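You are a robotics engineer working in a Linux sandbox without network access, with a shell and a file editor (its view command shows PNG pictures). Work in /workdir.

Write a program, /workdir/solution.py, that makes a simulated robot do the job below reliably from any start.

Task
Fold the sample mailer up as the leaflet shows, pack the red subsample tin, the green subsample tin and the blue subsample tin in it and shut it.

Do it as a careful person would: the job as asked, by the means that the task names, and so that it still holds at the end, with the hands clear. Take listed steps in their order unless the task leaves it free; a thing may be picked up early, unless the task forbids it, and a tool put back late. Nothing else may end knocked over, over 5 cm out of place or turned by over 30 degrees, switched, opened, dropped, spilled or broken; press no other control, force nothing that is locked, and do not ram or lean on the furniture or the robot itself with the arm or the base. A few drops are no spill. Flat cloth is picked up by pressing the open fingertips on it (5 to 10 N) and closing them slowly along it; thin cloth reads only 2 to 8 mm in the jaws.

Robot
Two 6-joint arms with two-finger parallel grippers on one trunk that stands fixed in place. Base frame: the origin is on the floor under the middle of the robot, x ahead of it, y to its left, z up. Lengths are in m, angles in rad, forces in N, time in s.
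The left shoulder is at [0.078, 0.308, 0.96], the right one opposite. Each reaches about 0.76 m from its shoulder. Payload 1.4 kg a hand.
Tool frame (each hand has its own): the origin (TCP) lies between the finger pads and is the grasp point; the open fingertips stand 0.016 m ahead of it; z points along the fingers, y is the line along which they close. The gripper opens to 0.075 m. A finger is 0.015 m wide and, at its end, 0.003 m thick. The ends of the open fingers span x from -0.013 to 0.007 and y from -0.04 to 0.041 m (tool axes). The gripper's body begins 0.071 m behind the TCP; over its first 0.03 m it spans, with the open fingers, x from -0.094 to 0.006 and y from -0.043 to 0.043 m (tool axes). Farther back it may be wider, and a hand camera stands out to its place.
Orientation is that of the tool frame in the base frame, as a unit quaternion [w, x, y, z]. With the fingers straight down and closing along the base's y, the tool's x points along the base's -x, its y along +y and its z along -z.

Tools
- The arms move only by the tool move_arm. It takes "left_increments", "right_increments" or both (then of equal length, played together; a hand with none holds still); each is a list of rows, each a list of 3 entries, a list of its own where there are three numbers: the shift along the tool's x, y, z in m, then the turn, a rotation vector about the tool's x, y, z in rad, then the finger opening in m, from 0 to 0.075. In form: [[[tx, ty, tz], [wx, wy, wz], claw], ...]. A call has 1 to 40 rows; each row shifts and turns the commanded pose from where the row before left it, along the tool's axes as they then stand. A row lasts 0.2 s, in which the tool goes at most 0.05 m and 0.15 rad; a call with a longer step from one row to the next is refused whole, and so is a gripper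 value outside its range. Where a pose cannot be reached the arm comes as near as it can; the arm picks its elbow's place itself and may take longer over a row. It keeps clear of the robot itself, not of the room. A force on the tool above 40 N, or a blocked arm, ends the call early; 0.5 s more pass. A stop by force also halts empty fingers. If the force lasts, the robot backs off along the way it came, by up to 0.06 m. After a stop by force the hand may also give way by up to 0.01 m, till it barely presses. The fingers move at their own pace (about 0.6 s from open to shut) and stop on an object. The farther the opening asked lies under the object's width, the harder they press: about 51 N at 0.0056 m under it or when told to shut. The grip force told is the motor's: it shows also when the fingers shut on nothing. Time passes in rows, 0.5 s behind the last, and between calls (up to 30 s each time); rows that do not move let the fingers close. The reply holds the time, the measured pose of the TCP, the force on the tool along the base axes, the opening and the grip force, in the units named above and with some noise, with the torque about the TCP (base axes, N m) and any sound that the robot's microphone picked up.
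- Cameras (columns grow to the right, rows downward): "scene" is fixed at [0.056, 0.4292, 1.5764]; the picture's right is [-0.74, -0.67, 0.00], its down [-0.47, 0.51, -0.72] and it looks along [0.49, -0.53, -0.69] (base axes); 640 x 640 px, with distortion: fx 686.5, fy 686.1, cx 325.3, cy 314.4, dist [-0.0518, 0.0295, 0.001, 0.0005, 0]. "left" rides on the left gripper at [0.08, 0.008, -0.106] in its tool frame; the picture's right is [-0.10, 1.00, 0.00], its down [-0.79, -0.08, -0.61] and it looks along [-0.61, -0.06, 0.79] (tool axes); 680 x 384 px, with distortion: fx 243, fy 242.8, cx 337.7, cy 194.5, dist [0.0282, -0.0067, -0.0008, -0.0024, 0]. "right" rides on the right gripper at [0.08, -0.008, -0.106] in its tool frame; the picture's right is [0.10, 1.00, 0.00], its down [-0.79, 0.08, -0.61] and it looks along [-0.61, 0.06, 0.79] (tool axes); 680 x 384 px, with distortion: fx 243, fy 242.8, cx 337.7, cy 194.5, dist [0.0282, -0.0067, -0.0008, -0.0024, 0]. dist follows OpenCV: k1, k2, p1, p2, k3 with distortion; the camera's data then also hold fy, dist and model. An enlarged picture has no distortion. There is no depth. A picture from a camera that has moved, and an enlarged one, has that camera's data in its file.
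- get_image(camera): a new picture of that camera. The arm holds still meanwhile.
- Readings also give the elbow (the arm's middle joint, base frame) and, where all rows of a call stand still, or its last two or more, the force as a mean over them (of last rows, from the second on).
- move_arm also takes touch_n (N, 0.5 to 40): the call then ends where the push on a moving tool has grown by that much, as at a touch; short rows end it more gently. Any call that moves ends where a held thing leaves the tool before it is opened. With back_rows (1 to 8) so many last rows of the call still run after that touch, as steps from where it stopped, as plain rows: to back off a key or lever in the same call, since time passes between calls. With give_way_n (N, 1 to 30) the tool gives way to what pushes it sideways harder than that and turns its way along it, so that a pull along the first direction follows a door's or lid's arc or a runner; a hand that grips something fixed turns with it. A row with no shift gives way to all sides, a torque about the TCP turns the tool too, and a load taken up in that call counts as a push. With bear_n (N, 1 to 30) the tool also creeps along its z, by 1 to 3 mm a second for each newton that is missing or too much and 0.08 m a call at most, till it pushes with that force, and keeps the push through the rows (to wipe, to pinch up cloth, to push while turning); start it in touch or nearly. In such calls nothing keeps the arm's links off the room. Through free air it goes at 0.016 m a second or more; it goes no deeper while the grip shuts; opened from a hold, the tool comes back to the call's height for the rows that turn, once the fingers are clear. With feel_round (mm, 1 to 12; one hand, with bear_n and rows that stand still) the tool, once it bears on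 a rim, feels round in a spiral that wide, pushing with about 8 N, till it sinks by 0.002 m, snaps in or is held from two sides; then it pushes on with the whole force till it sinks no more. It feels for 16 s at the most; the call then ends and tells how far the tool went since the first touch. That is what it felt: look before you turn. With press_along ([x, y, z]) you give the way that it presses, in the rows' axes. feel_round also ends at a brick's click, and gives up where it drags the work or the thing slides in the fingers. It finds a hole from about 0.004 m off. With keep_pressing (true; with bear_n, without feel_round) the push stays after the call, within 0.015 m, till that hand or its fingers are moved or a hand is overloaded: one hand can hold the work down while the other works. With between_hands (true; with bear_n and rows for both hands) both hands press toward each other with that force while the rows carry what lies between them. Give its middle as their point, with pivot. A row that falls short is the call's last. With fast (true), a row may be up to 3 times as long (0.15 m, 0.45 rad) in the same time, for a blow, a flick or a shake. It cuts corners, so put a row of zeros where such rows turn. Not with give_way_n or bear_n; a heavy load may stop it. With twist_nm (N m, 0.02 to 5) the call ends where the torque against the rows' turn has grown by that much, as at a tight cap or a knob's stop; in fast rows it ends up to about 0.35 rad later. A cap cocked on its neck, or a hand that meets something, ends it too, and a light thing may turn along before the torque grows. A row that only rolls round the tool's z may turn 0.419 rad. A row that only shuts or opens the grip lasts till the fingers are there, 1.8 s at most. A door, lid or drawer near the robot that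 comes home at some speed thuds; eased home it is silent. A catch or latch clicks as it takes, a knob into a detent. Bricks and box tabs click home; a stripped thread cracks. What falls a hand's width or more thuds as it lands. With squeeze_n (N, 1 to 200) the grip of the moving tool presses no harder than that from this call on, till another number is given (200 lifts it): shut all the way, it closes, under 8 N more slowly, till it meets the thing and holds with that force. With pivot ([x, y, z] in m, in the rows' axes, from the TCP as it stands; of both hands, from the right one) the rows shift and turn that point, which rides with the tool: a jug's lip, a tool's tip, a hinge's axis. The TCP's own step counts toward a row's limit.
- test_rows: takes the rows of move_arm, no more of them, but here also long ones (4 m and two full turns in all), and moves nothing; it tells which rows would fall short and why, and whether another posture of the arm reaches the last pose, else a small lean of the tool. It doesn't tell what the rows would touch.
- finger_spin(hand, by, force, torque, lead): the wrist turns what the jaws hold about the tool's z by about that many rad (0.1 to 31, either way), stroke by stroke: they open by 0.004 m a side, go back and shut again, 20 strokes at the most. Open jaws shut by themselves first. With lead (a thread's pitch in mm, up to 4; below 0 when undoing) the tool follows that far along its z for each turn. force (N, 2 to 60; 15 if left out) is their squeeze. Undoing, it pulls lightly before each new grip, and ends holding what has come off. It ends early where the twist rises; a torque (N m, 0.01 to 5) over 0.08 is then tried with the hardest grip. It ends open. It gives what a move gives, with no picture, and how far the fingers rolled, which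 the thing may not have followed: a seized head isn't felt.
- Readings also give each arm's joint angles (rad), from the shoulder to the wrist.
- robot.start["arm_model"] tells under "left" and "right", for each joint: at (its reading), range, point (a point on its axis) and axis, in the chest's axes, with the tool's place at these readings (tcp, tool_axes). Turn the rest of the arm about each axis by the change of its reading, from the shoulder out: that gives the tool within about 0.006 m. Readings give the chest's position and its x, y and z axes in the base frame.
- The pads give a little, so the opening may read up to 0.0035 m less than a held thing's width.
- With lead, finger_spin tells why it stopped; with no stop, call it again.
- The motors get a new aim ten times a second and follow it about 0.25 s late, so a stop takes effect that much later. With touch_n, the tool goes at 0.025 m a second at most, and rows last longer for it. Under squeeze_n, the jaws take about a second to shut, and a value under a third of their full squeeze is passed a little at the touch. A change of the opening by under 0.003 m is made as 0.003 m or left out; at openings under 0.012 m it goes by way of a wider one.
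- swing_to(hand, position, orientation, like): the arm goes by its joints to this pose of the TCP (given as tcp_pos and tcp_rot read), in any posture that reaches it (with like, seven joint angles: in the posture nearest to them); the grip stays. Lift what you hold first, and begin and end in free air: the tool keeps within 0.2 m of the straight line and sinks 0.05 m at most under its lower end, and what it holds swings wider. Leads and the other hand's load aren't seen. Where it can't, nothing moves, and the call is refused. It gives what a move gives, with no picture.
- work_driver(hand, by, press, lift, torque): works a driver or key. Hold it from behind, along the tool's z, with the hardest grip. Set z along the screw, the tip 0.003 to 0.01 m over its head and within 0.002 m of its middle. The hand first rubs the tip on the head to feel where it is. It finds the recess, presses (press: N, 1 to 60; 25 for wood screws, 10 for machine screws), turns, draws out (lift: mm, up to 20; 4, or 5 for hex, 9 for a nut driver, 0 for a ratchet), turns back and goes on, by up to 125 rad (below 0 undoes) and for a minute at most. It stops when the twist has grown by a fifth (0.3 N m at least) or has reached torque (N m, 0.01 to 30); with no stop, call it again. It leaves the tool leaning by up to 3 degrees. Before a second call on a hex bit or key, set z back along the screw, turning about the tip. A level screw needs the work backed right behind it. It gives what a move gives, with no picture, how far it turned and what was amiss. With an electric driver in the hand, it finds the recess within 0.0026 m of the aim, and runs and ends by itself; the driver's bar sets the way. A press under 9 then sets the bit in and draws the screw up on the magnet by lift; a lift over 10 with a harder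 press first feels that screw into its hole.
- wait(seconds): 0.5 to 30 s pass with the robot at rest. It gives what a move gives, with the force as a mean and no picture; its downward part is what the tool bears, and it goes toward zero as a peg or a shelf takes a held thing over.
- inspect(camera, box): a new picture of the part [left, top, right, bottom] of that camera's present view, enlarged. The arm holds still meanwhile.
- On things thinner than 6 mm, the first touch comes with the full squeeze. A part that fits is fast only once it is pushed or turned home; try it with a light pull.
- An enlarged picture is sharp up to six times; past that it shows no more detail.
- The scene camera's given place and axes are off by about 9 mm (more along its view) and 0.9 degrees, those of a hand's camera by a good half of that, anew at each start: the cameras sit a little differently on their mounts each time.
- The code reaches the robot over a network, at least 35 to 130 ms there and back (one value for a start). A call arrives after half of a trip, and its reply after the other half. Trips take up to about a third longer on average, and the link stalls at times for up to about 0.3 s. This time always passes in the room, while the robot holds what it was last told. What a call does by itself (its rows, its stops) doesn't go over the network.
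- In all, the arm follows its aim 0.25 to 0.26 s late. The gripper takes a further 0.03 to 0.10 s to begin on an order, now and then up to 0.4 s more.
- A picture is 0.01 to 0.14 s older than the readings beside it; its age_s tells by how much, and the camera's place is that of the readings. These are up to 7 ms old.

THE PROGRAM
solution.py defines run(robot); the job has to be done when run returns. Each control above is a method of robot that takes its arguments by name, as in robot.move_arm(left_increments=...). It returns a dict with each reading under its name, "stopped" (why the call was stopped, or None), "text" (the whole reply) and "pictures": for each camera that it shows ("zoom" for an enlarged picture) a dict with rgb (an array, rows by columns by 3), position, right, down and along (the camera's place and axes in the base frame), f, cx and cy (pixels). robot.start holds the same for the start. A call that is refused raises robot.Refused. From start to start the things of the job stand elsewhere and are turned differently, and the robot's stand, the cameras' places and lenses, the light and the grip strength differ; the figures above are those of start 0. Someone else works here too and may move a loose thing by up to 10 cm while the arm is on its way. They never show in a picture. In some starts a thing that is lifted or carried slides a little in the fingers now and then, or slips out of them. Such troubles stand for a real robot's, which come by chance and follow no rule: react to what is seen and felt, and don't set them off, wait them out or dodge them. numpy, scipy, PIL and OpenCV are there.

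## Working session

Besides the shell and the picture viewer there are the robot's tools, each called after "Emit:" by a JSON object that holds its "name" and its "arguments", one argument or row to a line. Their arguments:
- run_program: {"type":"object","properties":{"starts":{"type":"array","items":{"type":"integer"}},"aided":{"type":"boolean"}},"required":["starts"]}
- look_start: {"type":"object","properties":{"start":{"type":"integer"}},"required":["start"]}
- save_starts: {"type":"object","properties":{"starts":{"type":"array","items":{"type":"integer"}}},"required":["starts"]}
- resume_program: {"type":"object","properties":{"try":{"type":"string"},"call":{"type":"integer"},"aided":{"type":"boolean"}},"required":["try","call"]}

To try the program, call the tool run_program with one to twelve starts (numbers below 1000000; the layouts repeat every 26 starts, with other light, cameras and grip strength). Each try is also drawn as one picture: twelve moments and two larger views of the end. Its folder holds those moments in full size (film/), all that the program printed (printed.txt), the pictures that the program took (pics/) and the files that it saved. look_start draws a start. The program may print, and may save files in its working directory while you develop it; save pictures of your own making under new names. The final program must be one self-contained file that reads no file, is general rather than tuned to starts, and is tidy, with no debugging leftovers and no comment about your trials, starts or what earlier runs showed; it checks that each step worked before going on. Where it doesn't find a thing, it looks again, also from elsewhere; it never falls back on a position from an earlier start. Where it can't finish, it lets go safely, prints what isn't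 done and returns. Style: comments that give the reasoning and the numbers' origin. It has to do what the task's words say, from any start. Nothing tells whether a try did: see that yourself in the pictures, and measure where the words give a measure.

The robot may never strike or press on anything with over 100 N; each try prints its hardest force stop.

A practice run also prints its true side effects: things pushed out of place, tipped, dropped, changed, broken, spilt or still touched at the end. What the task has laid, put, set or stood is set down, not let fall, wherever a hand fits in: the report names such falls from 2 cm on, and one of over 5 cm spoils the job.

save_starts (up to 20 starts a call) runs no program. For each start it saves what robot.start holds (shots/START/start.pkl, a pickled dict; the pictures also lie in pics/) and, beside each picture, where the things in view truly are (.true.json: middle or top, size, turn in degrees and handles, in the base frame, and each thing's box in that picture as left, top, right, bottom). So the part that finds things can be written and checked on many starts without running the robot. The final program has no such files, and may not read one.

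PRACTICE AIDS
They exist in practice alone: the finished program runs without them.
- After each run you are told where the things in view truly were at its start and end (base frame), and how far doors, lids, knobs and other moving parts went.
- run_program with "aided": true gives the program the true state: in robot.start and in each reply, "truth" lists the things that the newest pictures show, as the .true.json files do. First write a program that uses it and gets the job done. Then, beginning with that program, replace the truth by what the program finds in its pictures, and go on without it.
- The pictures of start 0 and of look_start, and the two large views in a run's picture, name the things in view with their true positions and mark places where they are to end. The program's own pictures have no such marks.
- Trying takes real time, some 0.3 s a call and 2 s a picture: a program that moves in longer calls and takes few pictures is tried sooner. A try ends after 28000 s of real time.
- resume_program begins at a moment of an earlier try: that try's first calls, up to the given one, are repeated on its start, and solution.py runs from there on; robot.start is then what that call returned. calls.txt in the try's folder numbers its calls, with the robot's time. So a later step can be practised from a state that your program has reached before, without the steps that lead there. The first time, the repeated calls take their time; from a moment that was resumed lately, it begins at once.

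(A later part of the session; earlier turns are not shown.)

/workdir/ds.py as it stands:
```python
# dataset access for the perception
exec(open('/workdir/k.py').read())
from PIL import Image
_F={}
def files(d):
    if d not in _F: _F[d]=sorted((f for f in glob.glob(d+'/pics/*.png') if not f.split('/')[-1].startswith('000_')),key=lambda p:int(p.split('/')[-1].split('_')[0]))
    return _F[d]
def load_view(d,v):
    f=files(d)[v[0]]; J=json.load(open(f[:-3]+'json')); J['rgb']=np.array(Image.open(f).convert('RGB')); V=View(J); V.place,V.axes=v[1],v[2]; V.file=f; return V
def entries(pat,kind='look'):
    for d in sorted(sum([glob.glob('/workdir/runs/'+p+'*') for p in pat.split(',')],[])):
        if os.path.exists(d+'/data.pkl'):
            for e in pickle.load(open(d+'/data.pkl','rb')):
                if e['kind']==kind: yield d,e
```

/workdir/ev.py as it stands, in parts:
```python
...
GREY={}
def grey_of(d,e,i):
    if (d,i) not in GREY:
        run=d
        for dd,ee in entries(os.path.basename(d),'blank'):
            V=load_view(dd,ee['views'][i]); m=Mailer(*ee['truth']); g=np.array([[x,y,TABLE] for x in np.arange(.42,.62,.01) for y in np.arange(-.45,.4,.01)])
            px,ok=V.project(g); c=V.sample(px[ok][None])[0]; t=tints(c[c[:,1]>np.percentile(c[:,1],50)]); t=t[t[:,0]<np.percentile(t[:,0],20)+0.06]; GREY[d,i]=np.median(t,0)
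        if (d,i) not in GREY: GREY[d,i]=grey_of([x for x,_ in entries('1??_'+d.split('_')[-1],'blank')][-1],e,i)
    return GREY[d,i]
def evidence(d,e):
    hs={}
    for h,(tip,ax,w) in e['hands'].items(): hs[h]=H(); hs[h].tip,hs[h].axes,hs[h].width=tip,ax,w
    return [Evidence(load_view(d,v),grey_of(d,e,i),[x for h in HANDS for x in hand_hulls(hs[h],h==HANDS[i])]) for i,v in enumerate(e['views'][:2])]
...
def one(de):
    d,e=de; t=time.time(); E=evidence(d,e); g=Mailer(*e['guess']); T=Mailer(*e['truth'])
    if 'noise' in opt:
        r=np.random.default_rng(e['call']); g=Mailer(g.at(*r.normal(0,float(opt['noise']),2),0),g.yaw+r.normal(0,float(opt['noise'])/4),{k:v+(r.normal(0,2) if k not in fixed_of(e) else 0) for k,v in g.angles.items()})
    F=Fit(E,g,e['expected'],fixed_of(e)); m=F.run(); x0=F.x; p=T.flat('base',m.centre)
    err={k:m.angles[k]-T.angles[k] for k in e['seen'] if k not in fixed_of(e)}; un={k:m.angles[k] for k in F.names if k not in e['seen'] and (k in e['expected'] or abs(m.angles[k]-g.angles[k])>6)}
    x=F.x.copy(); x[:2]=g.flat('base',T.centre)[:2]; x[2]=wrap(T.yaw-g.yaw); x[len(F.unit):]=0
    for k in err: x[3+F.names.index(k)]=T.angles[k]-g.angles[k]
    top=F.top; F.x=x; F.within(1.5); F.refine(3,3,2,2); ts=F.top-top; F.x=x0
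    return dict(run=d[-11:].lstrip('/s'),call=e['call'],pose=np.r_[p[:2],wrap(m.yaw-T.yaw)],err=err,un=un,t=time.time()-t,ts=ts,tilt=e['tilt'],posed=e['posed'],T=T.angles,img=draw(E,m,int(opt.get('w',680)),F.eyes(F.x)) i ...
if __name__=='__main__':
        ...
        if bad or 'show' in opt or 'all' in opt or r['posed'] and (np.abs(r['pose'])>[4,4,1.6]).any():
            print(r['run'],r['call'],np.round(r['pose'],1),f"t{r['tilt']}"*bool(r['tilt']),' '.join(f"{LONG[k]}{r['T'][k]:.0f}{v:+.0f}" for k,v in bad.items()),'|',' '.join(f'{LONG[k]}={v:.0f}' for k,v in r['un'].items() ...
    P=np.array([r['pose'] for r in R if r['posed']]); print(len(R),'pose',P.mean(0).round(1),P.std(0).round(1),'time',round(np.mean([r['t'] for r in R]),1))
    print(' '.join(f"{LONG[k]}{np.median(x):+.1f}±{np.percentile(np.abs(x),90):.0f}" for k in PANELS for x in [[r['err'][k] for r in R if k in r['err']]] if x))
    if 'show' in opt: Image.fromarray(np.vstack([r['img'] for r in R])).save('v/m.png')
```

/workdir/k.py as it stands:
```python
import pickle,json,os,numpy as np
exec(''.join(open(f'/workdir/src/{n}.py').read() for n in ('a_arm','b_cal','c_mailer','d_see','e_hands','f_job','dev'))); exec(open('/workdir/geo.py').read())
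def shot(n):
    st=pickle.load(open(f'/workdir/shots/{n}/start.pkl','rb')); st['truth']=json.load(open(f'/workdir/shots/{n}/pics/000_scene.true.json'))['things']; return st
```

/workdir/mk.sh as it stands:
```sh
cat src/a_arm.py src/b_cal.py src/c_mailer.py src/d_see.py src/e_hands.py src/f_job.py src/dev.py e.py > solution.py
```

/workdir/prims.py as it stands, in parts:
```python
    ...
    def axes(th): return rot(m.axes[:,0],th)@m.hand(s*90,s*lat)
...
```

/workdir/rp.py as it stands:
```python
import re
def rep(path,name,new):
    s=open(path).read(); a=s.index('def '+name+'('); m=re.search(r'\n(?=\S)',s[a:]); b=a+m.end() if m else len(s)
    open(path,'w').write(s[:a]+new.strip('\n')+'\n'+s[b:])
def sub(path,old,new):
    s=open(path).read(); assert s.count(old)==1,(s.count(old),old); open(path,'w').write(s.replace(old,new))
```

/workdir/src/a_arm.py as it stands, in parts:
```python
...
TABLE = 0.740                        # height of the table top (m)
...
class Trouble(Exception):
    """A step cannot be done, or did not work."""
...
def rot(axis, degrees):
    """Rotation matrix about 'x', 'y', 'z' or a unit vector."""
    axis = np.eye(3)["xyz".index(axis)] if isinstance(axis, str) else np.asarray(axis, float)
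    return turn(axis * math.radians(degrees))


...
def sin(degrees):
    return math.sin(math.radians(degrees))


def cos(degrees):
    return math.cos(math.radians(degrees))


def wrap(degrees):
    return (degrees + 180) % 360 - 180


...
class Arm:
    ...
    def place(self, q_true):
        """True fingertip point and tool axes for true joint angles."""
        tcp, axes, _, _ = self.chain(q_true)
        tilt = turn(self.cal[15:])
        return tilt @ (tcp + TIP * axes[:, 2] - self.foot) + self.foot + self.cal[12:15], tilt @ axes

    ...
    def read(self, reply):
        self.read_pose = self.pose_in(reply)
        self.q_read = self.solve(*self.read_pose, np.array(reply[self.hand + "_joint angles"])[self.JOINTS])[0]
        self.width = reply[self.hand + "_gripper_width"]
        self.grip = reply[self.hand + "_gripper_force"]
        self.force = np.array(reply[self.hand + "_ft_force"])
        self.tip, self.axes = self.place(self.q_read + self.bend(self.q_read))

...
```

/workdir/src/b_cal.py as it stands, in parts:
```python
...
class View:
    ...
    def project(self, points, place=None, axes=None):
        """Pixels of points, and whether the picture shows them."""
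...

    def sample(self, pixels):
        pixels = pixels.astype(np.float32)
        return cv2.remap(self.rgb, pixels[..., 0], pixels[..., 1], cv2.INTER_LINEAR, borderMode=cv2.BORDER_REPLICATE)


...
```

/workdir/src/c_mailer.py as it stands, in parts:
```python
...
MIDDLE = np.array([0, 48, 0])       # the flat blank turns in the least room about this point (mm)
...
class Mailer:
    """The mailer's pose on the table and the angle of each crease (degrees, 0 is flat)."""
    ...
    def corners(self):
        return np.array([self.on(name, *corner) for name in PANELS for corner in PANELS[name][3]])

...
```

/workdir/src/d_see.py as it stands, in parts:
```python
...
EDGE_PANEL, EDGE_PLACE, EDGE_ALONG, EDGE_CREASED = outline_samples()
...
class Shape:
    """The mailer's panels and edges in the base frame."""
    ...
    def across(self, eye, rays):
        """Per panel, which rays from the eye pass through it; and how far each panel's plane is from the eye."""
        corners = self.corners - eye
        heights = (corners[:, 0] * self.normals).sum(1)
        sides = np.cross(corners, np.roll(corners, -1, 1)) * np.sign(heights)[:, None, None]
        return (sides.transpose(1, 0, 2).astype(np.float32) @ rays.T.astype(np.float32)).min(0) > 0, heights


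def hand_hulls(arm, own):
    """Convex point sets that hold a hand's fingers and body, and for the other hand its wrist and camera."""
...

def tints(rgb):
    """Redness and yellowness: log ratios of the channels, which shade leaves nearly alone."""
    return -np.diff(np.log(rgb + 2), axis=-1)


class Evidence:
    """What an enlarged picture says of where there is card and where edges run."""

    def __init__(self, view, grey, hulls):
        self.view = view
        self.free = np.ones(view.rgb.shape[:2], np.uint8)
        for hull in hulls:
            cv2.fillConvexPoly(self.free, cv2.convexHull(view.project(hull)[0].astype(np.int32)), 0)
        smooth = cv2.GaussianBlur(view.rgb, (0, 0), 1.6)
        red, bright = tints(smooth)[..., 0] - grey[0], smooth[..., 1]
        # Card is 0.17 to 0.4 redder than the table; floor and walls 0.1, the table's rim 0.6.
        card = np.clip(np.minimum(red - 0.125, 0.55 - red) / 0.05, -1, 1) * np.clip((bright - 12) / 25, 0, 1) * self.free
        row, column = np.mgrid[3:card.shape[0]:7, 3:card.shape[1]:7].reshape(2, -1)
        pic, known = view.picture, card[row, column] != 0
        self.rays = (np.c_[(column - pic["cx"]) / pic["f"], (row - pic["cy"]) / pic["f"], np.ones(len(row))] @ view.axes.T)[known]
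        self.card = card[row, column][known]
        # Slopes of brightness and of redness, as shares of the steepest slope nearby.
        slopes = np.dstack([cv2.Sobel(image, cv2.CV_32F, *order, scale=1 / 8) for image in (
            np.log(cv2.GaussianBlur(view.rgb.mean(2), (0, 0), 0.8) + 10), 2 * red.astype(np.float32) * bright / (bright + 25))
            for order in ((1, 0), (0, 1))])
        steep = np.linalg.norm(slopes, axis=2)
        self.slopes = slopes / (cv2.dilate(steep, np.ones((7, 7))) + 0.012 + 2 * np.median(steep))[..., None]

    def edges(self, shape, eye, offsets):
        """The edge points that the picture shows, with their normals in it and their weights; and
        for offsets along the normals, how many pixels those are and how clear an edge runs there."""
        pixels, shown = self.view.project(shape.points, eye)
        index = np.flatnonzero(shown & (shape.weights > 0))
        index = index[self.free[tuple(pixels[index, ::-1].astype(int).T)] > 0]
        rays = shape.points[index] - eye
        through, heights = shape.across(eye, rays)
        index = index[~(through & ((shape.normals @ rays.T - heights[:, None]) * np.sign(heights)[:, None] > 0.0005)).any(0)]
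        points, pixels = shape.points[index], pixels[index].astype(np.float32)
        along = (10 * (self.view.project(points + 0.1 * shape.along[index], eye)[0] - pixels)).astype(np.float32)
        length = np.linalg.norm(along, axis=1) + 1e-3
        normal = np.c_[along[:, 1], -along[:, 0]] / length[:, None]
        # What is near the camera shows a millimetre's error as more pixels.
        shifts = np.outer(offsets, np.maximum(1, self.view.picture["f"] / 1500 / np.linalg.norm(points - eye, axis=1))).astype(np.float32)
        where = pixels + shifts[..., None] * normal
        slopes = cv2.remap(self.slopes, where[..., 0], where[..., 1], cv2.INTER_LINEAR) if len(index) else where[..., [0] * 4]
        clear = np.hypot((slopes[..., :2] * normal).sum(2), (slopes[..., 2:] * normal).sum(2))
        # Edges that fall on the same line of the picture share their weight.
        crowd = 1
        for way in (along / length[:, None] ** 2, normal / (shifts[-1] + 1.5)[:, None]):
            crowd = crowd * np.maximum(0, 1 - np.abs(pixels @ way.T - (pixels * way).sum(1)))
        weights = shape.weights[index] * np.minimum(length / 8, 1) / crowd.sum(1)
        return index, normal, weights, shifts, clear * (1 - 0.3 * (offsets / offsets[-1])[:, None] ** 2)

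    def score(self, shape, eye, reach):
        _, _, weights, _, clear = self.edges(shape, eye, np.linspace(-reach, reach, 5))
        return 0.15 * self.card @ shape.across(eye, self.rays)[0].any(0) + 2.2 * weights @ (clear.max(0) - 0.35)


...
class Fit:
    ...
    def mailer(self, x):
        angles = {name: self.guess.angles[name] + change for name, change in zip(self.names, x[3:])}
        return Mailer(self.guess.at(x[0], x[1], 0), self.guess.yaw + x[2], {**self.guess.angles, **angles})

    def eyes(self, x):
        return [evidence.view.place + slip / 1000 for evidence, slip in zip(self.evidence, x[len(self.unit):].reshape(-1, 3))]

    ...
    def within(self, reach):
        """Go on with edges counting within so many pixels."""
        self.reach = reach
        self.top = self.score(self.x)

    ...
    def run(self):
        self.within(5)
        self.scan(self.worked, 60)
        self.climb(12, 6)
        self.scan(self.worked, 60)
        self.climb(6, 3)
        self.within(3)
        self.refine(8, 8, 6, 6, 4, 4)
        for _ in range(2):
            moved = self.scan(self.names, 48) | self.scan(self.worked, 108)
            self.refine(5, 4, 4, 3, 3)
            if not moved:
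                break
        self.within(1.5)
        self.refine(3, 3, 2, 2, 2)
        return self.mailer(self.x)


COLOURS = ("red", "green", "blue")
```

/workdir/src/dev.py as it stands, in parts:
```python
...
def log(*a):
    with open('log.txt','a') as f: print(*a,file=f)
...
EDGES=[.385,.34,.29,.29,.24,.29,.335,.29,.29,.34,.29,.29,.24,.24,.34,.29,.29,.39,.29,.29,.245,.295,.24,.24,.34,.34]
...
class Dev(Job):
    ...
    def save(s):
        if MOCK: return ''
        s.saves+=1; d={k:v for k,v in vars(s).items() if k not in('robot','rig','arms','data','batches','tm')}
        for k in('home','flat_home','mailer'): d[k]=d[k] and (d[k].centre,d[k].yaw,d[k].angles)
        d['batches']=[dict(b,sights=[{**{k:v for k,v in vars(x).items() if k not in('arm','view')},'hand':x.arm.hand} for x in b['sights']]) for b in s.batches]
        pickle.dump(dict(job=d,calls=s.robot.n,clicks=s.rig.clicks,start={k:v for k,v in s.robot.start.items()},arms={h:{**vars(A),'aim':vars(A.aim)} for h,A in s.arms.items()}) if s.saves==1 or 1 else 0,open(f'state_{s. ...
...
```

View /workdir/v/m.png

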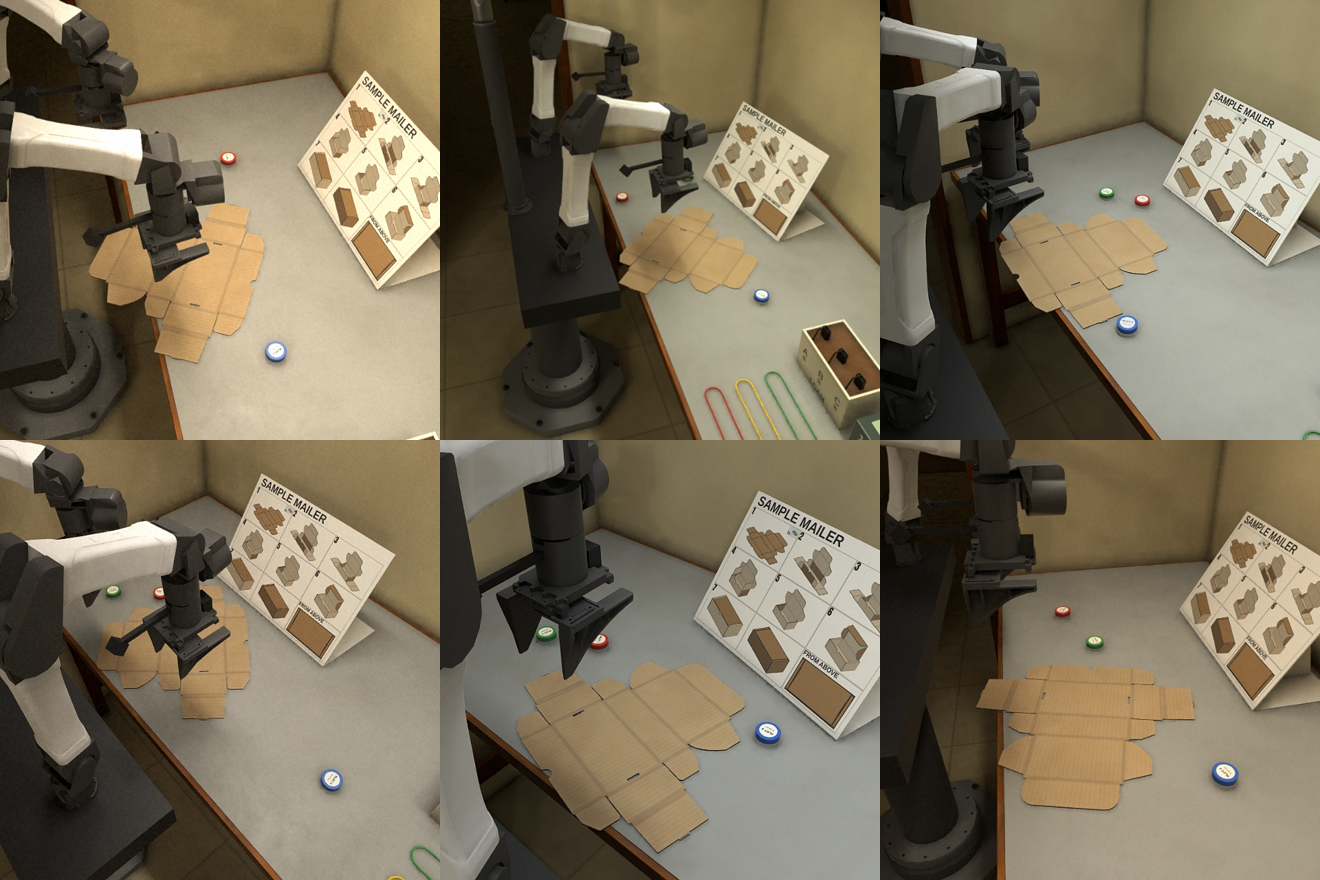

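```bash
cd /workdir && cat > /tmp/t.py <<'EOF'
exec(open('/workdir/ds.py').read())
def grey(V):
    g=np.array([[x,y,TABLE] for x in np.arange(.42,.62,.01) for y in np.arange(-.45,.4,.01)])
    px,ok=V.project(g); c=V.sample(px[ok][None])[0]; t=tints(c[c[:,1]>np.percentile(c[:,1],50)]); t=t[t[:,0]<np.percentile(t[:,0],20)+0.06]; return np.median(t,0)
out={c:[] for c in COLOURS}; crops=[]
for d,e in entries('105,106,108,114','tins'):
    Vs=[load_view(d,v) for v in e['views']]; G={'left':grey(Vs[0]),'right':grey(Vs[1])}
    print(d[-11:],np.round(G['left'],2),np.round(G['right'],2),end=';')
    for V in Vs:
        g=G['left' if 'left' in V.file else 'right']
        for c,p in e['truth'].items():
            a=np.linspace(0,6.28,24); ring=p+np.c_[.0185*np.cos(a),.0185*np.sin(a),.019+0*a]; px,ok=V.project(ring)
            if ok.all():
                col=V.sample(px[None])[0]
                if col.max(1).mean()>45:
                    out[c].append(np.r_[np.median(tints(col)-g,0),np.linalg.norm(p-V.place)])
                    X,Y=np.meshgrid(np.arange(-.04,.04,.001),np.arange(-.04,.04,.001)); crops.append(V.sample(V.project(p+np.dstack([X,Y,.019+0*X]))[0]).astype(np.uint8))
print()
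for c in out: print(c,len(out[c]),np.percentile(out[c],[10,25,50,75,90],0).T.round(2).tolist())
crops=crops[::len(crops)//60][:60]; Image.fromarray(np.vstack([np.hstack(crops[i:i+15]) for i in range(0,60,15)])).save('v/m.png')
EOF
python3 /tmp/t.py
```

```text
/105_start0 [0.02 0.12] [0.05 0.14];105_start15 [0.03 0.1 ] [0.02 0.08];105_start16 [0.04 0.14] [0.04 0.15];/106_start0 [0.02 0.11] [0.05 0.14];106_start13 [0.03 0.15] [-0.01  0.16];106_start15 [0.02 0.08] [0.02 0.08];108_start13 [0.03 0.15] [-0.01  0.16];108_start14 [0.04 0.13] [0.03 0.12];108_start15 [0.02 0.08] [0.02 0.08];114_start14 [0.04 0.13] [0.03 0.12];114_start15 [0.02 0.08] [0.02 0.08];
red 49 [[0.01, 0.03, 0.26, 0.47, 0.83], [0.04, 0.04, 0.07, 0.1, 0.11], [0.33, 0.4, 0.45, 0.63, 0.65]]
green 70 [[-0.58, -0.33, -0.19, -0.04, 0.02], [0.04, 0.08, 0.22, 0.34, 0.53], [0.29, 0.38, 0.43, 0.56, 0.64]]
blue 47 [[-0.21, -0.1, -0.07, -0.01, 0.0], [-0.38, -0.23, -0.17, -0.01, 0.0], [0.44, 0.47, 0.5, 0.59, 0.7]]
```

View /workdir/v/m.png

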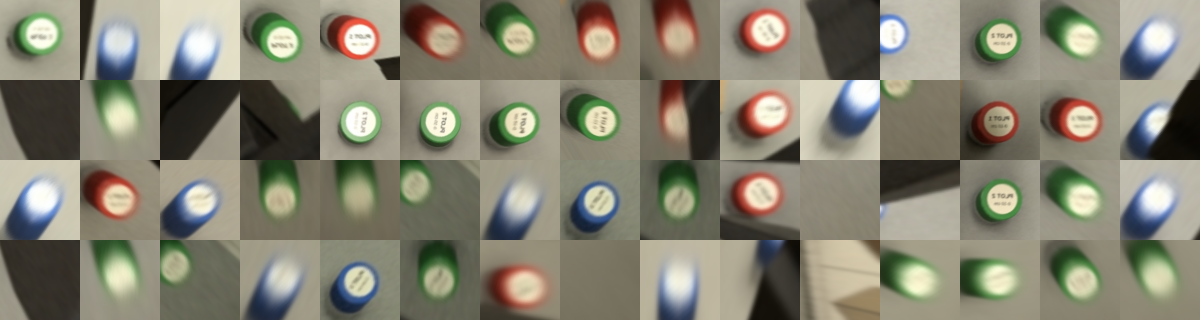

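```bash
cd /workdir && cat > /tmp/t.py <<'EOF'
exec(open('/workdir/ds.py').read())
out={c:[] for c in COLOURS}; R=[]
for d,e in entries('10[12568],11','tin'):
    V=load_view(d,e['views'][0]); p=np.r_[e['truth'][:2],TABLE]; a=np.linspace(0,6.28,24); ring=p+np.c_[.0185*np.cos(a),.0185*np.sin(a),.019+0*a]; px,ok=V.project(ring)
    if ok.all(): col=V.sample(px[None])[0]; out[e['colour']].append(np.r_[np.median(tints(col),0),np.median(col.max(1))])
for c in out: print(c,len(out[c]),np.percentile(out[c],[5,25,50,75,95],0).T.round(2).tolist())
# rim profile
for d,e in list(entries('106,114','cal'))[::2]:
    X,Y=np.meshgrid(np.arange(-.012,.024,.004)+EDGES[int(d.split('start')[1])],np.arange(-.4,.35,.01)); A=[]
    for v in e['views']:
        V=load_view(d,v); px,ok=V.project(np.dstack([X,Y,TABLE+0*X])); c=V.sample(px); A.append(np.dstack([tints(c),c[...,1]])[ok.all(1)&(c[:,-1,1]>70)&(tints(c)[:,-1,0]<.12)])
    print(d[-11:],np.median(np.concatenate(A),0).T.round(2).tolist())
EOF
python3 /tmp/t.py
```

```text
red 30 [[0.25, 0.54, 0.86, 1.0, 1.05], [0.27, 0.29, 0.32, 0.36, 0.43], [57.41, 85.64, 99.15, 109.46, 117.43]]
green 24 [[-0.52, -0.39, -0.22, -0.09, 0.04], [0.19, 0.38, 0.57, 0.67, 0.85], [53.66, 60.5, 78.03, 87.11, 147.96]]
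blue 6 [[-0.33, -0.3, -0.24, -0.22, -0.21], [-0.42, -0.4, -0.34, -0.31, -0.3], [65.98, 67.44, 84.95, 100.11, 102.21]]
/106_start0 [[0.20000000298023224, 0.2199999988079071, 0.3400000035762787, 0.3499999940395355, 0.5099999904632568, 0.5400000214576721, 0.4399999976158142, 0.07000000029802322, 0.05000000074505806], [0.6299999952316284, 0.6299999952316284, 0.6499999761581421, 0.6800000071525574, 0.8100000023841858, 0.8399999737739563, 0.5899999737739563, 0.1599999964237213, 0.14000000059604645], [27.510000228881836, 27.15999984741211, 20.25, 26.559999465942383, 49.59000015258789, 56.58000183105469, 61.97999954223633, 112.83000183105469, 117.94999694824219]]
106_start13 [[0.12999999523162842, 0.12999999523162842, 0.30000001192092896, 0.47999998927116394, 0.4699999988079071, 0.12999999523162842, 0.03999999910593033, 0.029999999329447746, 0.029999999329447746], [0.3400000035762787, 0.3499999940395355, 0.5099999904632568, 0.8600000143051147, 0.8100000023841858, 0.2199999988079071, 0.1599999964237213, 0.1599999964237213, 0.1599999964237213], [56.75, 57.099998474121094, 59.380001068115234, 53.18000030517578, 54.060001373291016, 89.20999908447266, 116.41999816894531, 116.51000213623047, 115.68000030517578]]
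106_start15 [[0.1599999964237213, 0.1599999964237213, 0.1599999964237213, 0.23999999463558197, 0.4699999988079071, 0.47999998927116394, 0.25, 0.029999999329447746, 0.019999999552965164], [0.4099999964237213, 0.4000000059604645, 0.4099999964237213, 0.4699999988079071, 0.6700000166893005, 0.6399999856948853, 0.28999999165534973, 0.09000000357627869, 0.09000000357627869], [65.12999725341797, 63.93000030517578, 63.43000030517578, 62.72999954223633, 69.62999725341797, 67.30000305175781, 84.94999694824219, 139.86000061035156, 140.4199981689453]]
114_start14 [[0.25999999046325684, 0.25999999046325684, 0.27000001072883606, 0.28999999165534973, 0.4300000071525574, 0.5099999904632568, 0.49000000953674316, 0.20000000298023224, 0.05000000074505806], [0.8199999928474426, 0.8100000023841858, 0.6299999952316284, 0.5799999833106995, 0.7099999785423279, 0.800000011920929, 0.6899999976158142, 0.25999999046325684, 0.15000000596046448], [19.670000076293945, 19.780000686645508, 23.059999465942383, 30.309999465942383, 38.279998779296875, 55.09000015258789, 60.88999938964844, 82.56999969482422, 114.5]]
114_start15 [[0.1599999964237213, 0.1599999964237213, 0.1599999964237213, 0.3100000023841858, 0.47999998927116394, 0.47999998927116394, 0.12999999523162842, 0.019999999552965164, 0.019999999552965164], [0.4000000059604645, 0.38999998569488525, 0.4000000059604645, 0.5099999904632568, 0.6899999976158142, 0.6399999856948853, 0.1599999964237213, 0.09000000357627869, 0.09000000357627869], [65.2300033569336, 65.23999786376953, 63.880001068115234, 60.31999969482422, 66.75, 67.66999816894531, 115.95999908447266, 140.3800048828125, 140.6999969482422]]
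```

```bash
cd /workdir && cat > /tmp/p.py <<'EOF'
exec(open('/workdir/rp.py').read())
f='src/d_see.py'
s=open(f).read()
a=s.index("def tints(rgb):"); b=s.index("    def edges(self, shape, eye, offsets):")
s=s[:a]+'''def tints(rgb):
    """Redness and, as its imaginary part, yellowness: log ratios of the channels, which shade leaves nearly alone."""
    return -np.diff(np.log(rgb + 2), axis=-1) @ np.array([1, 1j], np.complex64)


def grid(xs, ys, z=0.0):
    """Points over the table, z above it."""
    return np.stack(np.broadcast_arrays(np.array(xs)[:, None], np.array(ys), TABLE + z), -1)


def table_tint(view):
    """How this camera renders the grey table: the least red part of what is bright in the table's middle."""
    pixels, shown = view.project(grid(np.arange(0.42, 0.62, 0.01), np.arange(-0.45, 0.4, 0.01)))
    colours = view.sample(pixels)[shown]
    tint = tints(colours[colours[:, 1] > np.median(colours[:, 1])])
    return tint[tint.real < np.percentile(tint.real, 20) + 0.06].mean()


class Evidence:
    """What a picture says of where there is card and where edges run."""

    def __init__(self, view, grey, hulls):
        self.view = view
        self.free = np.ones(view.rgb.shape[:2], np.uint8)
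        for hull in hulls:
            cv2.fillConvexPoly(self.free, cv2.convexHull(view.project(hull)[0].astype(np.int32)), 0)
        smooth = cv2.GaussianBlur(view.rgb, (0, 0), 1.6)
        self.tint, self.bright = tints(view.rgb) - grey, view.rgb.max(2)
        red, bright = (tints(smooth) - grey).real, smooth[..., 1]
        # Card is 0.17 to 0.4 redder than the table; floor and walls 0.1, the table's rim 0.5.
        self.card = np.clip(np.minimum(red - 0.125, 0.55 - red) / 0.05, -1, 1) * np.clip((bright - 12) / 25, 0, 1) * self.free
        row, column = np.nonzero(self.card[3::7, 3::7])
        self.rays, self.ray_card = view.rays(7 * np.c_[column, row] + 3), self.card[3::7, 3::7][row, column]
        # Slopes of brightness and of redness, as shares of the steepest slope nearby.
        slopes = np.dstack([cv2.Sobel(image, cv2.CV_32F, *order, scale=1 / 8) for image in (
            np.log(cv2.GaussianBlur(view.rgb.mean(2), (0, 0), 0.8) + 10), 2 * red * bright / (bright + 25))
            for order in ((1, 0), (0, 1))])
        steep = np.linalg.norm(slopes, axis=2)
        self.slopes = slopes / (cv2.dilate(steep, np.ones((7, 7))) + 0.012 + 2 * np.median(steep))[..., None]

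    def at(self, points, *images):
        """Whether points show, clear of the hands, and the images' values there (else 0)."""
        pixels, shown = self.view.project(points)
        column, row = np.moveaxis((pixels + 0.5) * shown[..., None], -1, 0).astype(int)
        shown &= self.free[row, column] > 0
        return [shown] + [image[row, column] * shown for image in images]

'''+s[b:]
s=s.replace("0.15 * self.card @ shape","0.15 * self.ray_card @ shape")
s=s.replace("so many pixels.\"\"\"","so many pixels.\"\"\"")
s=s[:s.index("        return self.mailer(self.x)\n")]+'''        return self

    def agreement(self):
        """The share of the fitted edges that lie on edges in the pictures."""
        shape, offsets = Shape(self.mailer(self.x)), np.linspace(-2, 2, 5)
        edges = [evidence.edges(shape, eye, offsets) for evidence, eye in zip(self.evidence, self.eyes(self.x))]
        return sum(weights @ (clear.max(0) > 0.35) for _, _, weights, _, clear in edges) / (3 + sum(edge[2].sum() for edge in edges))


def search(evidence, mailer, reach, swing):
    """Where this shape covers most card, within reach (m) and swing (degrees) of where it stands."""
    shape = Shape(mailer)
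    middles = shape.corners.mean(1)[EDGE_PANEL]
    points = (middles + np.resize([0.9, 0.6], len(middles))[:, None] * (shape.points - middles))[::7]
    local, middle, yaw = (points - mailer.at(*MIDDLE)) @ mailer.axes, mailer.at(*MIDDLE), mailer.yaw
    for step, turn_step in ((0.024, 12), (0.008, 4), (0.003, 1.5)):
        steps = np.arange(-round(reach / step), round(reach / step) + 1) * step
        middles = grid(middle[0] + steps, middle[1] + steps).reshape(-1, 3)
        yaws = yaw + np.arange(-round(swing / turn_step), round(swing / turn_step) + 1) * turn_step
        cover = np.array([sum(each.at(middles[:, None] + local @ rot("z", yaw).T, each.card)[1].sum(1) for each in evidence)
                          for yaw in yaws])
        best = np.unravel_index(cover.argmax(), cover.shape)
        yaw, middle, reach, swing = wrap(yaws[best[0]]), middles[best[1]], step, turn_step
    return Mailer(middle - rot("z", yaw) @ MIDDLE / 1000, yaw, mailer.angles)


# ---------------------------------------------------------------- seeing the table and the tins

def front_edge(evidence):
    """The x of the table's front edge before the robot, found by its wooden rim, which is 10 mm wide."""
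    xs, ys, best = np.arange(0.19, 0.45, 0.002), np.arange(-0.4, 0.35, 0.01), []
    for skew in np.arange(-0.08, 0.081, 0.01):
        points = grid(xs, ys) + np.outer(skew * (ys + 0.05), [1, 0, 0])
        step = 0
        for each in evidence:
            shown, tint, bright = each.at(points, each.tint, each.bright)
            step += ((tint.real > 0.3)[:-4] & (shown & (np.abs(tint) < 0.15) & (bright > 50))[4:]).sum(1)
        step = np.convolve(step, [1, 2, 3, 2, 1], "same")
        best.append((step.max(), xs[step.argmax() + 2] - 0.01))
    count, edge = max(best)
    if count < 200:
        raise Trouble("the table's edge is not seen")
    return edge


def is_bare(evidence, spot, radius, covered):
    """Whether some picture shows nothing but plain table round a spot, apart from what is known to cover it."""
    steps = np.arange(-radius, radius + 0.001, 0.005)
    points = grid(spot[0] + steps, spot[1] + steps)
    points = points[(np.linalg.norm(points - spot, axis=2) <= radius) & ~covered(points)]
    for each in evidence:
        shown, tint, bright = each.at(points, each.tint, each.bright)
        if shown.all() and (not len(points) or np.abs(tint).max() < 0.13 and bright.min() > max(50, 0.72 * bright.max())):
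            return True
    return False


# A tin is 42 mm wide and 19 high. Its lid has this tint against the table, round a white label 30 mm wide.
TIN_TOP = 0.019
LID_TINTS = {"red": 0.87 + 0.2j, "green": -0.43 + 0.48j, "blue": -0.31 - 0.5j}
COLOURS = tuple(LID_TINTS)


def lid_mask(evidence, colour):
    share = evidence.tint / LID_TINTS[colour]
    return (share.real > 0.38) & (np.abs(share.imag) < 0.45 * share.real) & (evidence.bright > 30) & (evidence.free > 0)


def tin_guesses(evidence, colour):
    """The places on the table where a picture has a patch of a lid's colour and about its size, likeliest first."""
    view, guesses = evidence.view, []
    mask = cv2.morphologyEx(lid_mask(evidence, colour).astype(np.uint8), cv2.MORPH_CLOSE, np.ones((3, 3)))
    for outline in cv2.findContours(mask, cv2.RETR_EXTERNAL, cv2.CHAIN_APPROX_NONE)[0]:
        middle, sides, _ = cv2.minAreaRect(outline)
        ray = view.rays(np.array([middle]))[0]
        depth = (TABLE + 0.015 - view.place[2]) / min(ray[2], -1e-3)
        x, y, _ = view.place + depth * ray
        length, width = np.array([max(sides), min(sides)]) * depth / view.picture["f"]
        if 0.2 < x < 0.9 and -0.7 < y < 0.6 and 0.02 < length < 0.085 and width > 0.006:
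            guesses.append((abs(length - 0.046), x, y))
    return [np.array([x, y, TABLE]) for _, x, y in sorted(guesses)]


def tin_near(evidence, colour, guess):
    """Where within 35 mm of a guess a coloured ring lies round a plain label, and how plainly (up to 1)."""
    steps = np.arange(-56, 57) / 1000
    shown, lid = evidence.at(grid(guess[0] + steps, guess[1] + steps, TIN_TOP), lid_mask(evidence, colour))
    radius = np.hypot(*np.mgrid[-21:22, -21:22])

    def share(image, region):
        return cv2.matchTemplate(image.astype(np.float32), (region / region.sum()).astype(np.float32), cv2.TM_CCORR)

    ring, label = (radius > 15.5) & (radius < 21), radius < 14.5
    plain = (share(lid, ring) - 1.5 * share(lid, label)) / np.maximum(share(shown, ring), 0.7)
    best = np.unravel_index(plain.argmax(), plain.shape)
    return np.r_[guess[:2] + (np.array(best) - 35) / 1000, TABLE], plain.max()
'''
open(f,'w').write(s)
sub('src/b_cal.py','''    def sample(self, pixels):''','''    def rays(self, pixels):
        """The directions in which pixels look, scaled to a depth of 1."""
        pic = self.picture
        lens = np.array([[pic["f"], 0, pic["cx"]], [0, pic.get("fy", pic["f"]), pic["cy"]], [0, 0, 1]])
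        flat = cv2.undistortPoints(np.r_[pixels, [[0.0, 0.0]]][:, None], lens, np.array(pic.get("dist", [0.0] * 4)))
        return np.c_[flat[:-1, 0], np.ones(len(pixels))] @ self.axes.T

    def sample(self, pixels):''')
sub('ev.py',"""V=load_view(dd,ee['views'][i]); m=Mailer(*ee['truth']); g=np.array([[x,y,TABLE] for x in np.arange(.42,.62,.01) for y in np.arange(-.45,.4,.01)])
            px,ok=V.project(g); c=V.sample(px[ok][None])[0]; t=tints(c[c[:,1]>np.percentile(c[:,1],50)]); t=t[t[:,0]<np.percentile(t[:,0],20)+0.06]; GREY[d,i]=np.median(t,0)""","GREY[d,i]=table_tint(load_view(dd,ee['views'][i]))")
sub('ev.py',"m=F.run(); x0=F.x;","F.run(); m=F.mailer(F.x); x0=F.x; ag=F.agreement();")
sub('ev.py',"return dict(run=","return dict(ag=ag,run=")
sub('ev.py',"""f"ts{r['ts']:.0f}")""","""f"ts{r['ts']:.0f} ag{r['ag']:.2f}")""")
sub('ev.py',"    if 'show' in opt: Image","    print('agreement',[(r['call'],round(r['ag'],2)) for r in sorted(R,key=lambda r:r['ag'])[:8]],np.median([r['ag'] for r in R]).round(2))\n    if 'show' in opt: Image")
EOF
python3 /tmp/p.py && cat > ev2.py <<'EOF'
# survey perception on recorded pictures
import sys,time,os
os.environ['OPENBLAS_NUM_THREADS']='1'
exec(open('/workdir/ds.py').read())
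class H: pass
def own(V,w):
    s=1 if 'right' in V.file else -1; M=np.array([[.1*s,1,0],[-.79,.08*s,-.61],[-.61,.06*s,.79]]).T; M=Rotation.from_matrix(M).as_matrix()
    h=H(); h.axes=V.axes@M.T; h.tip=V.place-h.axes@[.08,-.008*s,-.122]; h.width=w; return hand_hulls(h,True)
def hand_of(V): return 'left' if 'left' in V.file else 'right'
for d,e in entries(sys.argv[1],'blank'):
    t=time.time(); Vs=[load_view(d,v) for v in e['views']]; G={hand_of(V):table_tint(V) for V in Vs}; E=[Evidence(V,G[hand_of(V)],own(V,.02)) for V in Vs]
    m=search(E,Mailer([.42,-.05,TABLE],-90),.26,180); T=Mailer(*e['truth'][:2]); line=f"{d[-11:]} {np.round(T.flat('base',m.centre)[:2])} {wrap(m.yaw-T.yaw):.0f} t{time.time()-t:.1f}"
    c=[x for _,x in entries(d.split('/')[-1],'cal')]
    if c:
        E=[Evidence(V,G[hand_of(V)],own(V,0)) for V in (load_view(d,v) for v in c[0]['views'])]; B=Mailer(*c[0]['truth'])
        line+=f" edge{1000*(front_edge(E)-EDGES[int(d.split('start')[1])]):.0f} "
        tins=[x for _,x in entries(d.split('/')[-1],'tins')][0]['truth']
        for col in COLOURS:
            gs=[g for x in E for g in tin_guesses(x,col)]; ds=np.array([np.linalg.norm(g-tins[col]) for g in gs]); line+=f"{col[0]}{(ds<.03).sum()}/{len(ds)} "
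        for _,x in entries(d.split('/')[-1],'tin'):
            V=load_view(d,x['views'][0]); p,q=tin_near(Evidence(V,G[hand_of(V)],own(V,.07)),x['colour'],x['truth']+[.01,.01,0]); line+=f"|{1000*np.linalg.norm((p-x['truth'])[:2]):.0f} {q:.2f}"
    print(line)
EOF
timeout 500 python3 ev2.py 105,106,108,114
```

```text
/105_start0 [-13. -21.] -120 t0.5 edge3 r5/6 g5/6 b4/4 |8 0.83|5 0.91|4 0.92|4 0.94
105_start15 [ 7. -5.] -7 t0.5 edge2 r4/5 g5/5 b3/3 |1 0.95|1 0.93
105_start16 [26. 68.] -23 t0.5 edge-14 r0/0 g6/6 b3/3 |3 0.94|3 0.91|2 0.96|3 0.94|1 0.87|1 0.90
/106_start0 [ 27. -30.] 112 t0.5 edge3 r5/6 g5/6 b4/4 |4 0.90|5 0.93|4 0.93|4 0.96|5 0.94|4 0.94
106_start13 [ 2. 34.] -118 t0.5 edge-2 r0/0 g1/1 b4/4 |4 0.90|4 0.95|4 0.94|3 0.98
106_start15 [ -5. -42.] -117 t0.5 edge2 r3/4 g5/5 b3/3 |2 0.92|0 0.92
108_start13 [ 2. 34.] -118 t0.5 edge-2 r0/0 g1/1 b4/4 |4 0.89|3 0.98|3 0.95|3 0.98
108_start14 [-42.  21.] -132 t0.5 edge12 r3/3 g5/6 b3/3 |26 0.25|18 0.58
108_start15 [-12. -44.] -120 t0.5 edge2 r3/4 g5/5 b3/3 |3 0.92|0 0.93
114_start14 [-39.  21.] -132 t0.5 edge6 r4/4 g6/6 b3/3 |12 0.60|5 0.80|9 0.94|0 0.79|27 0.68|2 0.85|35 0.00
114_start15 [-13. -41.] -120 t0.5 edge2 r3/4 g5/5 b3/3 |1 0.98|4 0.98
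```

```bash
cd /workdir && cat > /tmp/t.py <<'EOF'
import sys; sys.argv=['','none']
exec(open('/workdir/ev2.py').read())
rows=[]
for d,e in entries('106_start0,106_start13,114_start14','blank'):
    Vs=[load_view(d,v) for v in e['views']]; E=[Evidence(V,table_tint(V),own(V,.02)) for V in Vs]
    rows.append(np.hstack([cv2.resize(x,(340,192)) for each in E for x in (each.view.picture['rgb'],np.dstack([(each.card*127+128).astype(np.uint8)]*3))]))
Image.fromarray(np.vstack(rows)).save('v/m.png')
EOF
python3 /tmp/t.py
```

```text
(no output)
```

View /workdir/v/m.png

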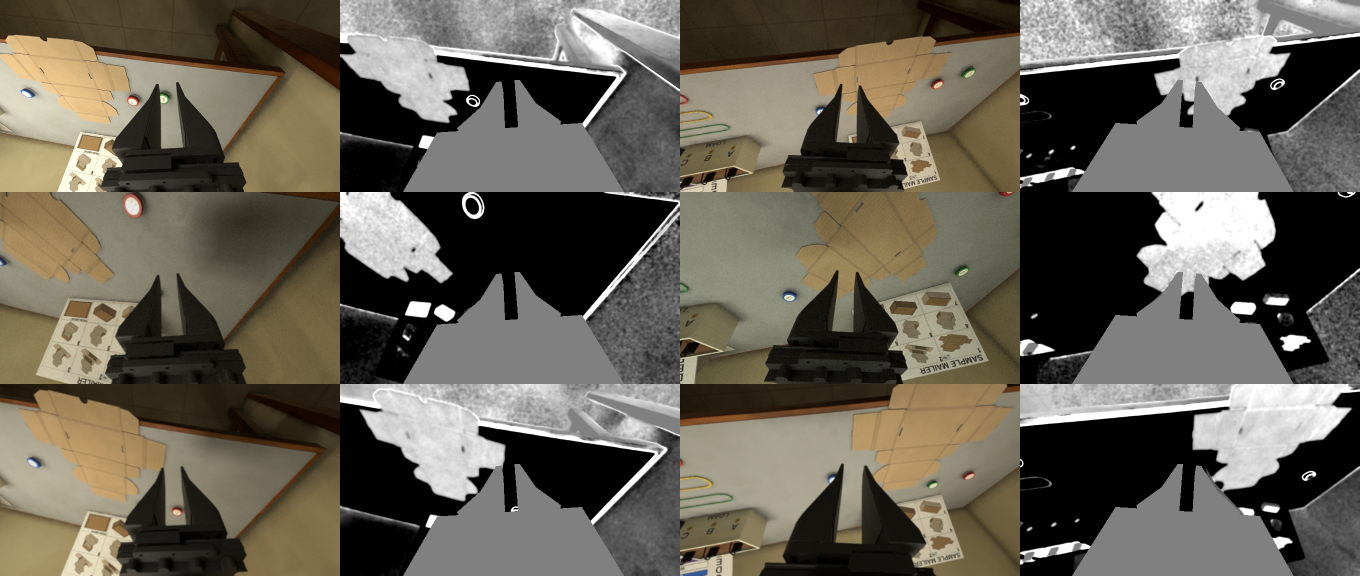

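```bash
cd /workdir && cat > /tmp/t.py <<'EOF'
import sys; sys.argv=['','none']; __name__='x'
exec(open('/workdir/ev.py').read())
A={0:[],1:[]}
for d,e in [x for x in entries('106,108,111,114') if 'hands' in x[1] and x[1]['posed']][::2]:
    for E in evidence(d,e):
        px=np.mgrid[3:677:5,3:381:5].reshape(2,-1).T; sh=Shape(Mailer(*e['truth'])); ins=sh.across(E.view.place,E.view.rays(px))[0].any(0).reshape(135,76).astype(np.uint8)
        a=cv2.erode(ins,np.ones((5,5))).ravel()>0; b=cv2.dilate(ins,np.ones((7,7))).ravel()==0; fr=E.free[px[:,1],px[:,0]]>0
        t=cv2.GaussianBlur(np.dstack([E.tint.real,E.tint.imag,E.view.rgb[...,1]]).astype(np.float32),(0,0),1.4)[px[:,1],px[:,0]]
        A[1].append(t[a&fr]); A[0].append(t[b&fr])
A={k:np.concatenate(v) for k,v in A.items()}; ims=[]
for lo,hi in ((12,35),(35,60),(60,95),(95,256)):
    h=[np.histogram2d(*x[(x[:,2]>=lo)&(x[:,2]<hi)][:,[1,0]].T,bins=(110,80),range=((-.1,1.0),(-.1,.7)))[0] for x in (A[1],A[0])]
    im=np.dstack([h[0],h[1],h[1]]); im=(255*np.clip(np.log1p(im)/8,0,1)).astype(np.uint8); im=cv2.resize(im,None,fx=4,fy=4,interpolation=0); im[::40,::4]=255; im[::4,::40]=255; ims.append(im[::-1])
Image.fromarray(np.hstack(ims)).save('v/m.png')
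EOF
python3 /tmp/t.py && echo ok
```

```text
ok
```

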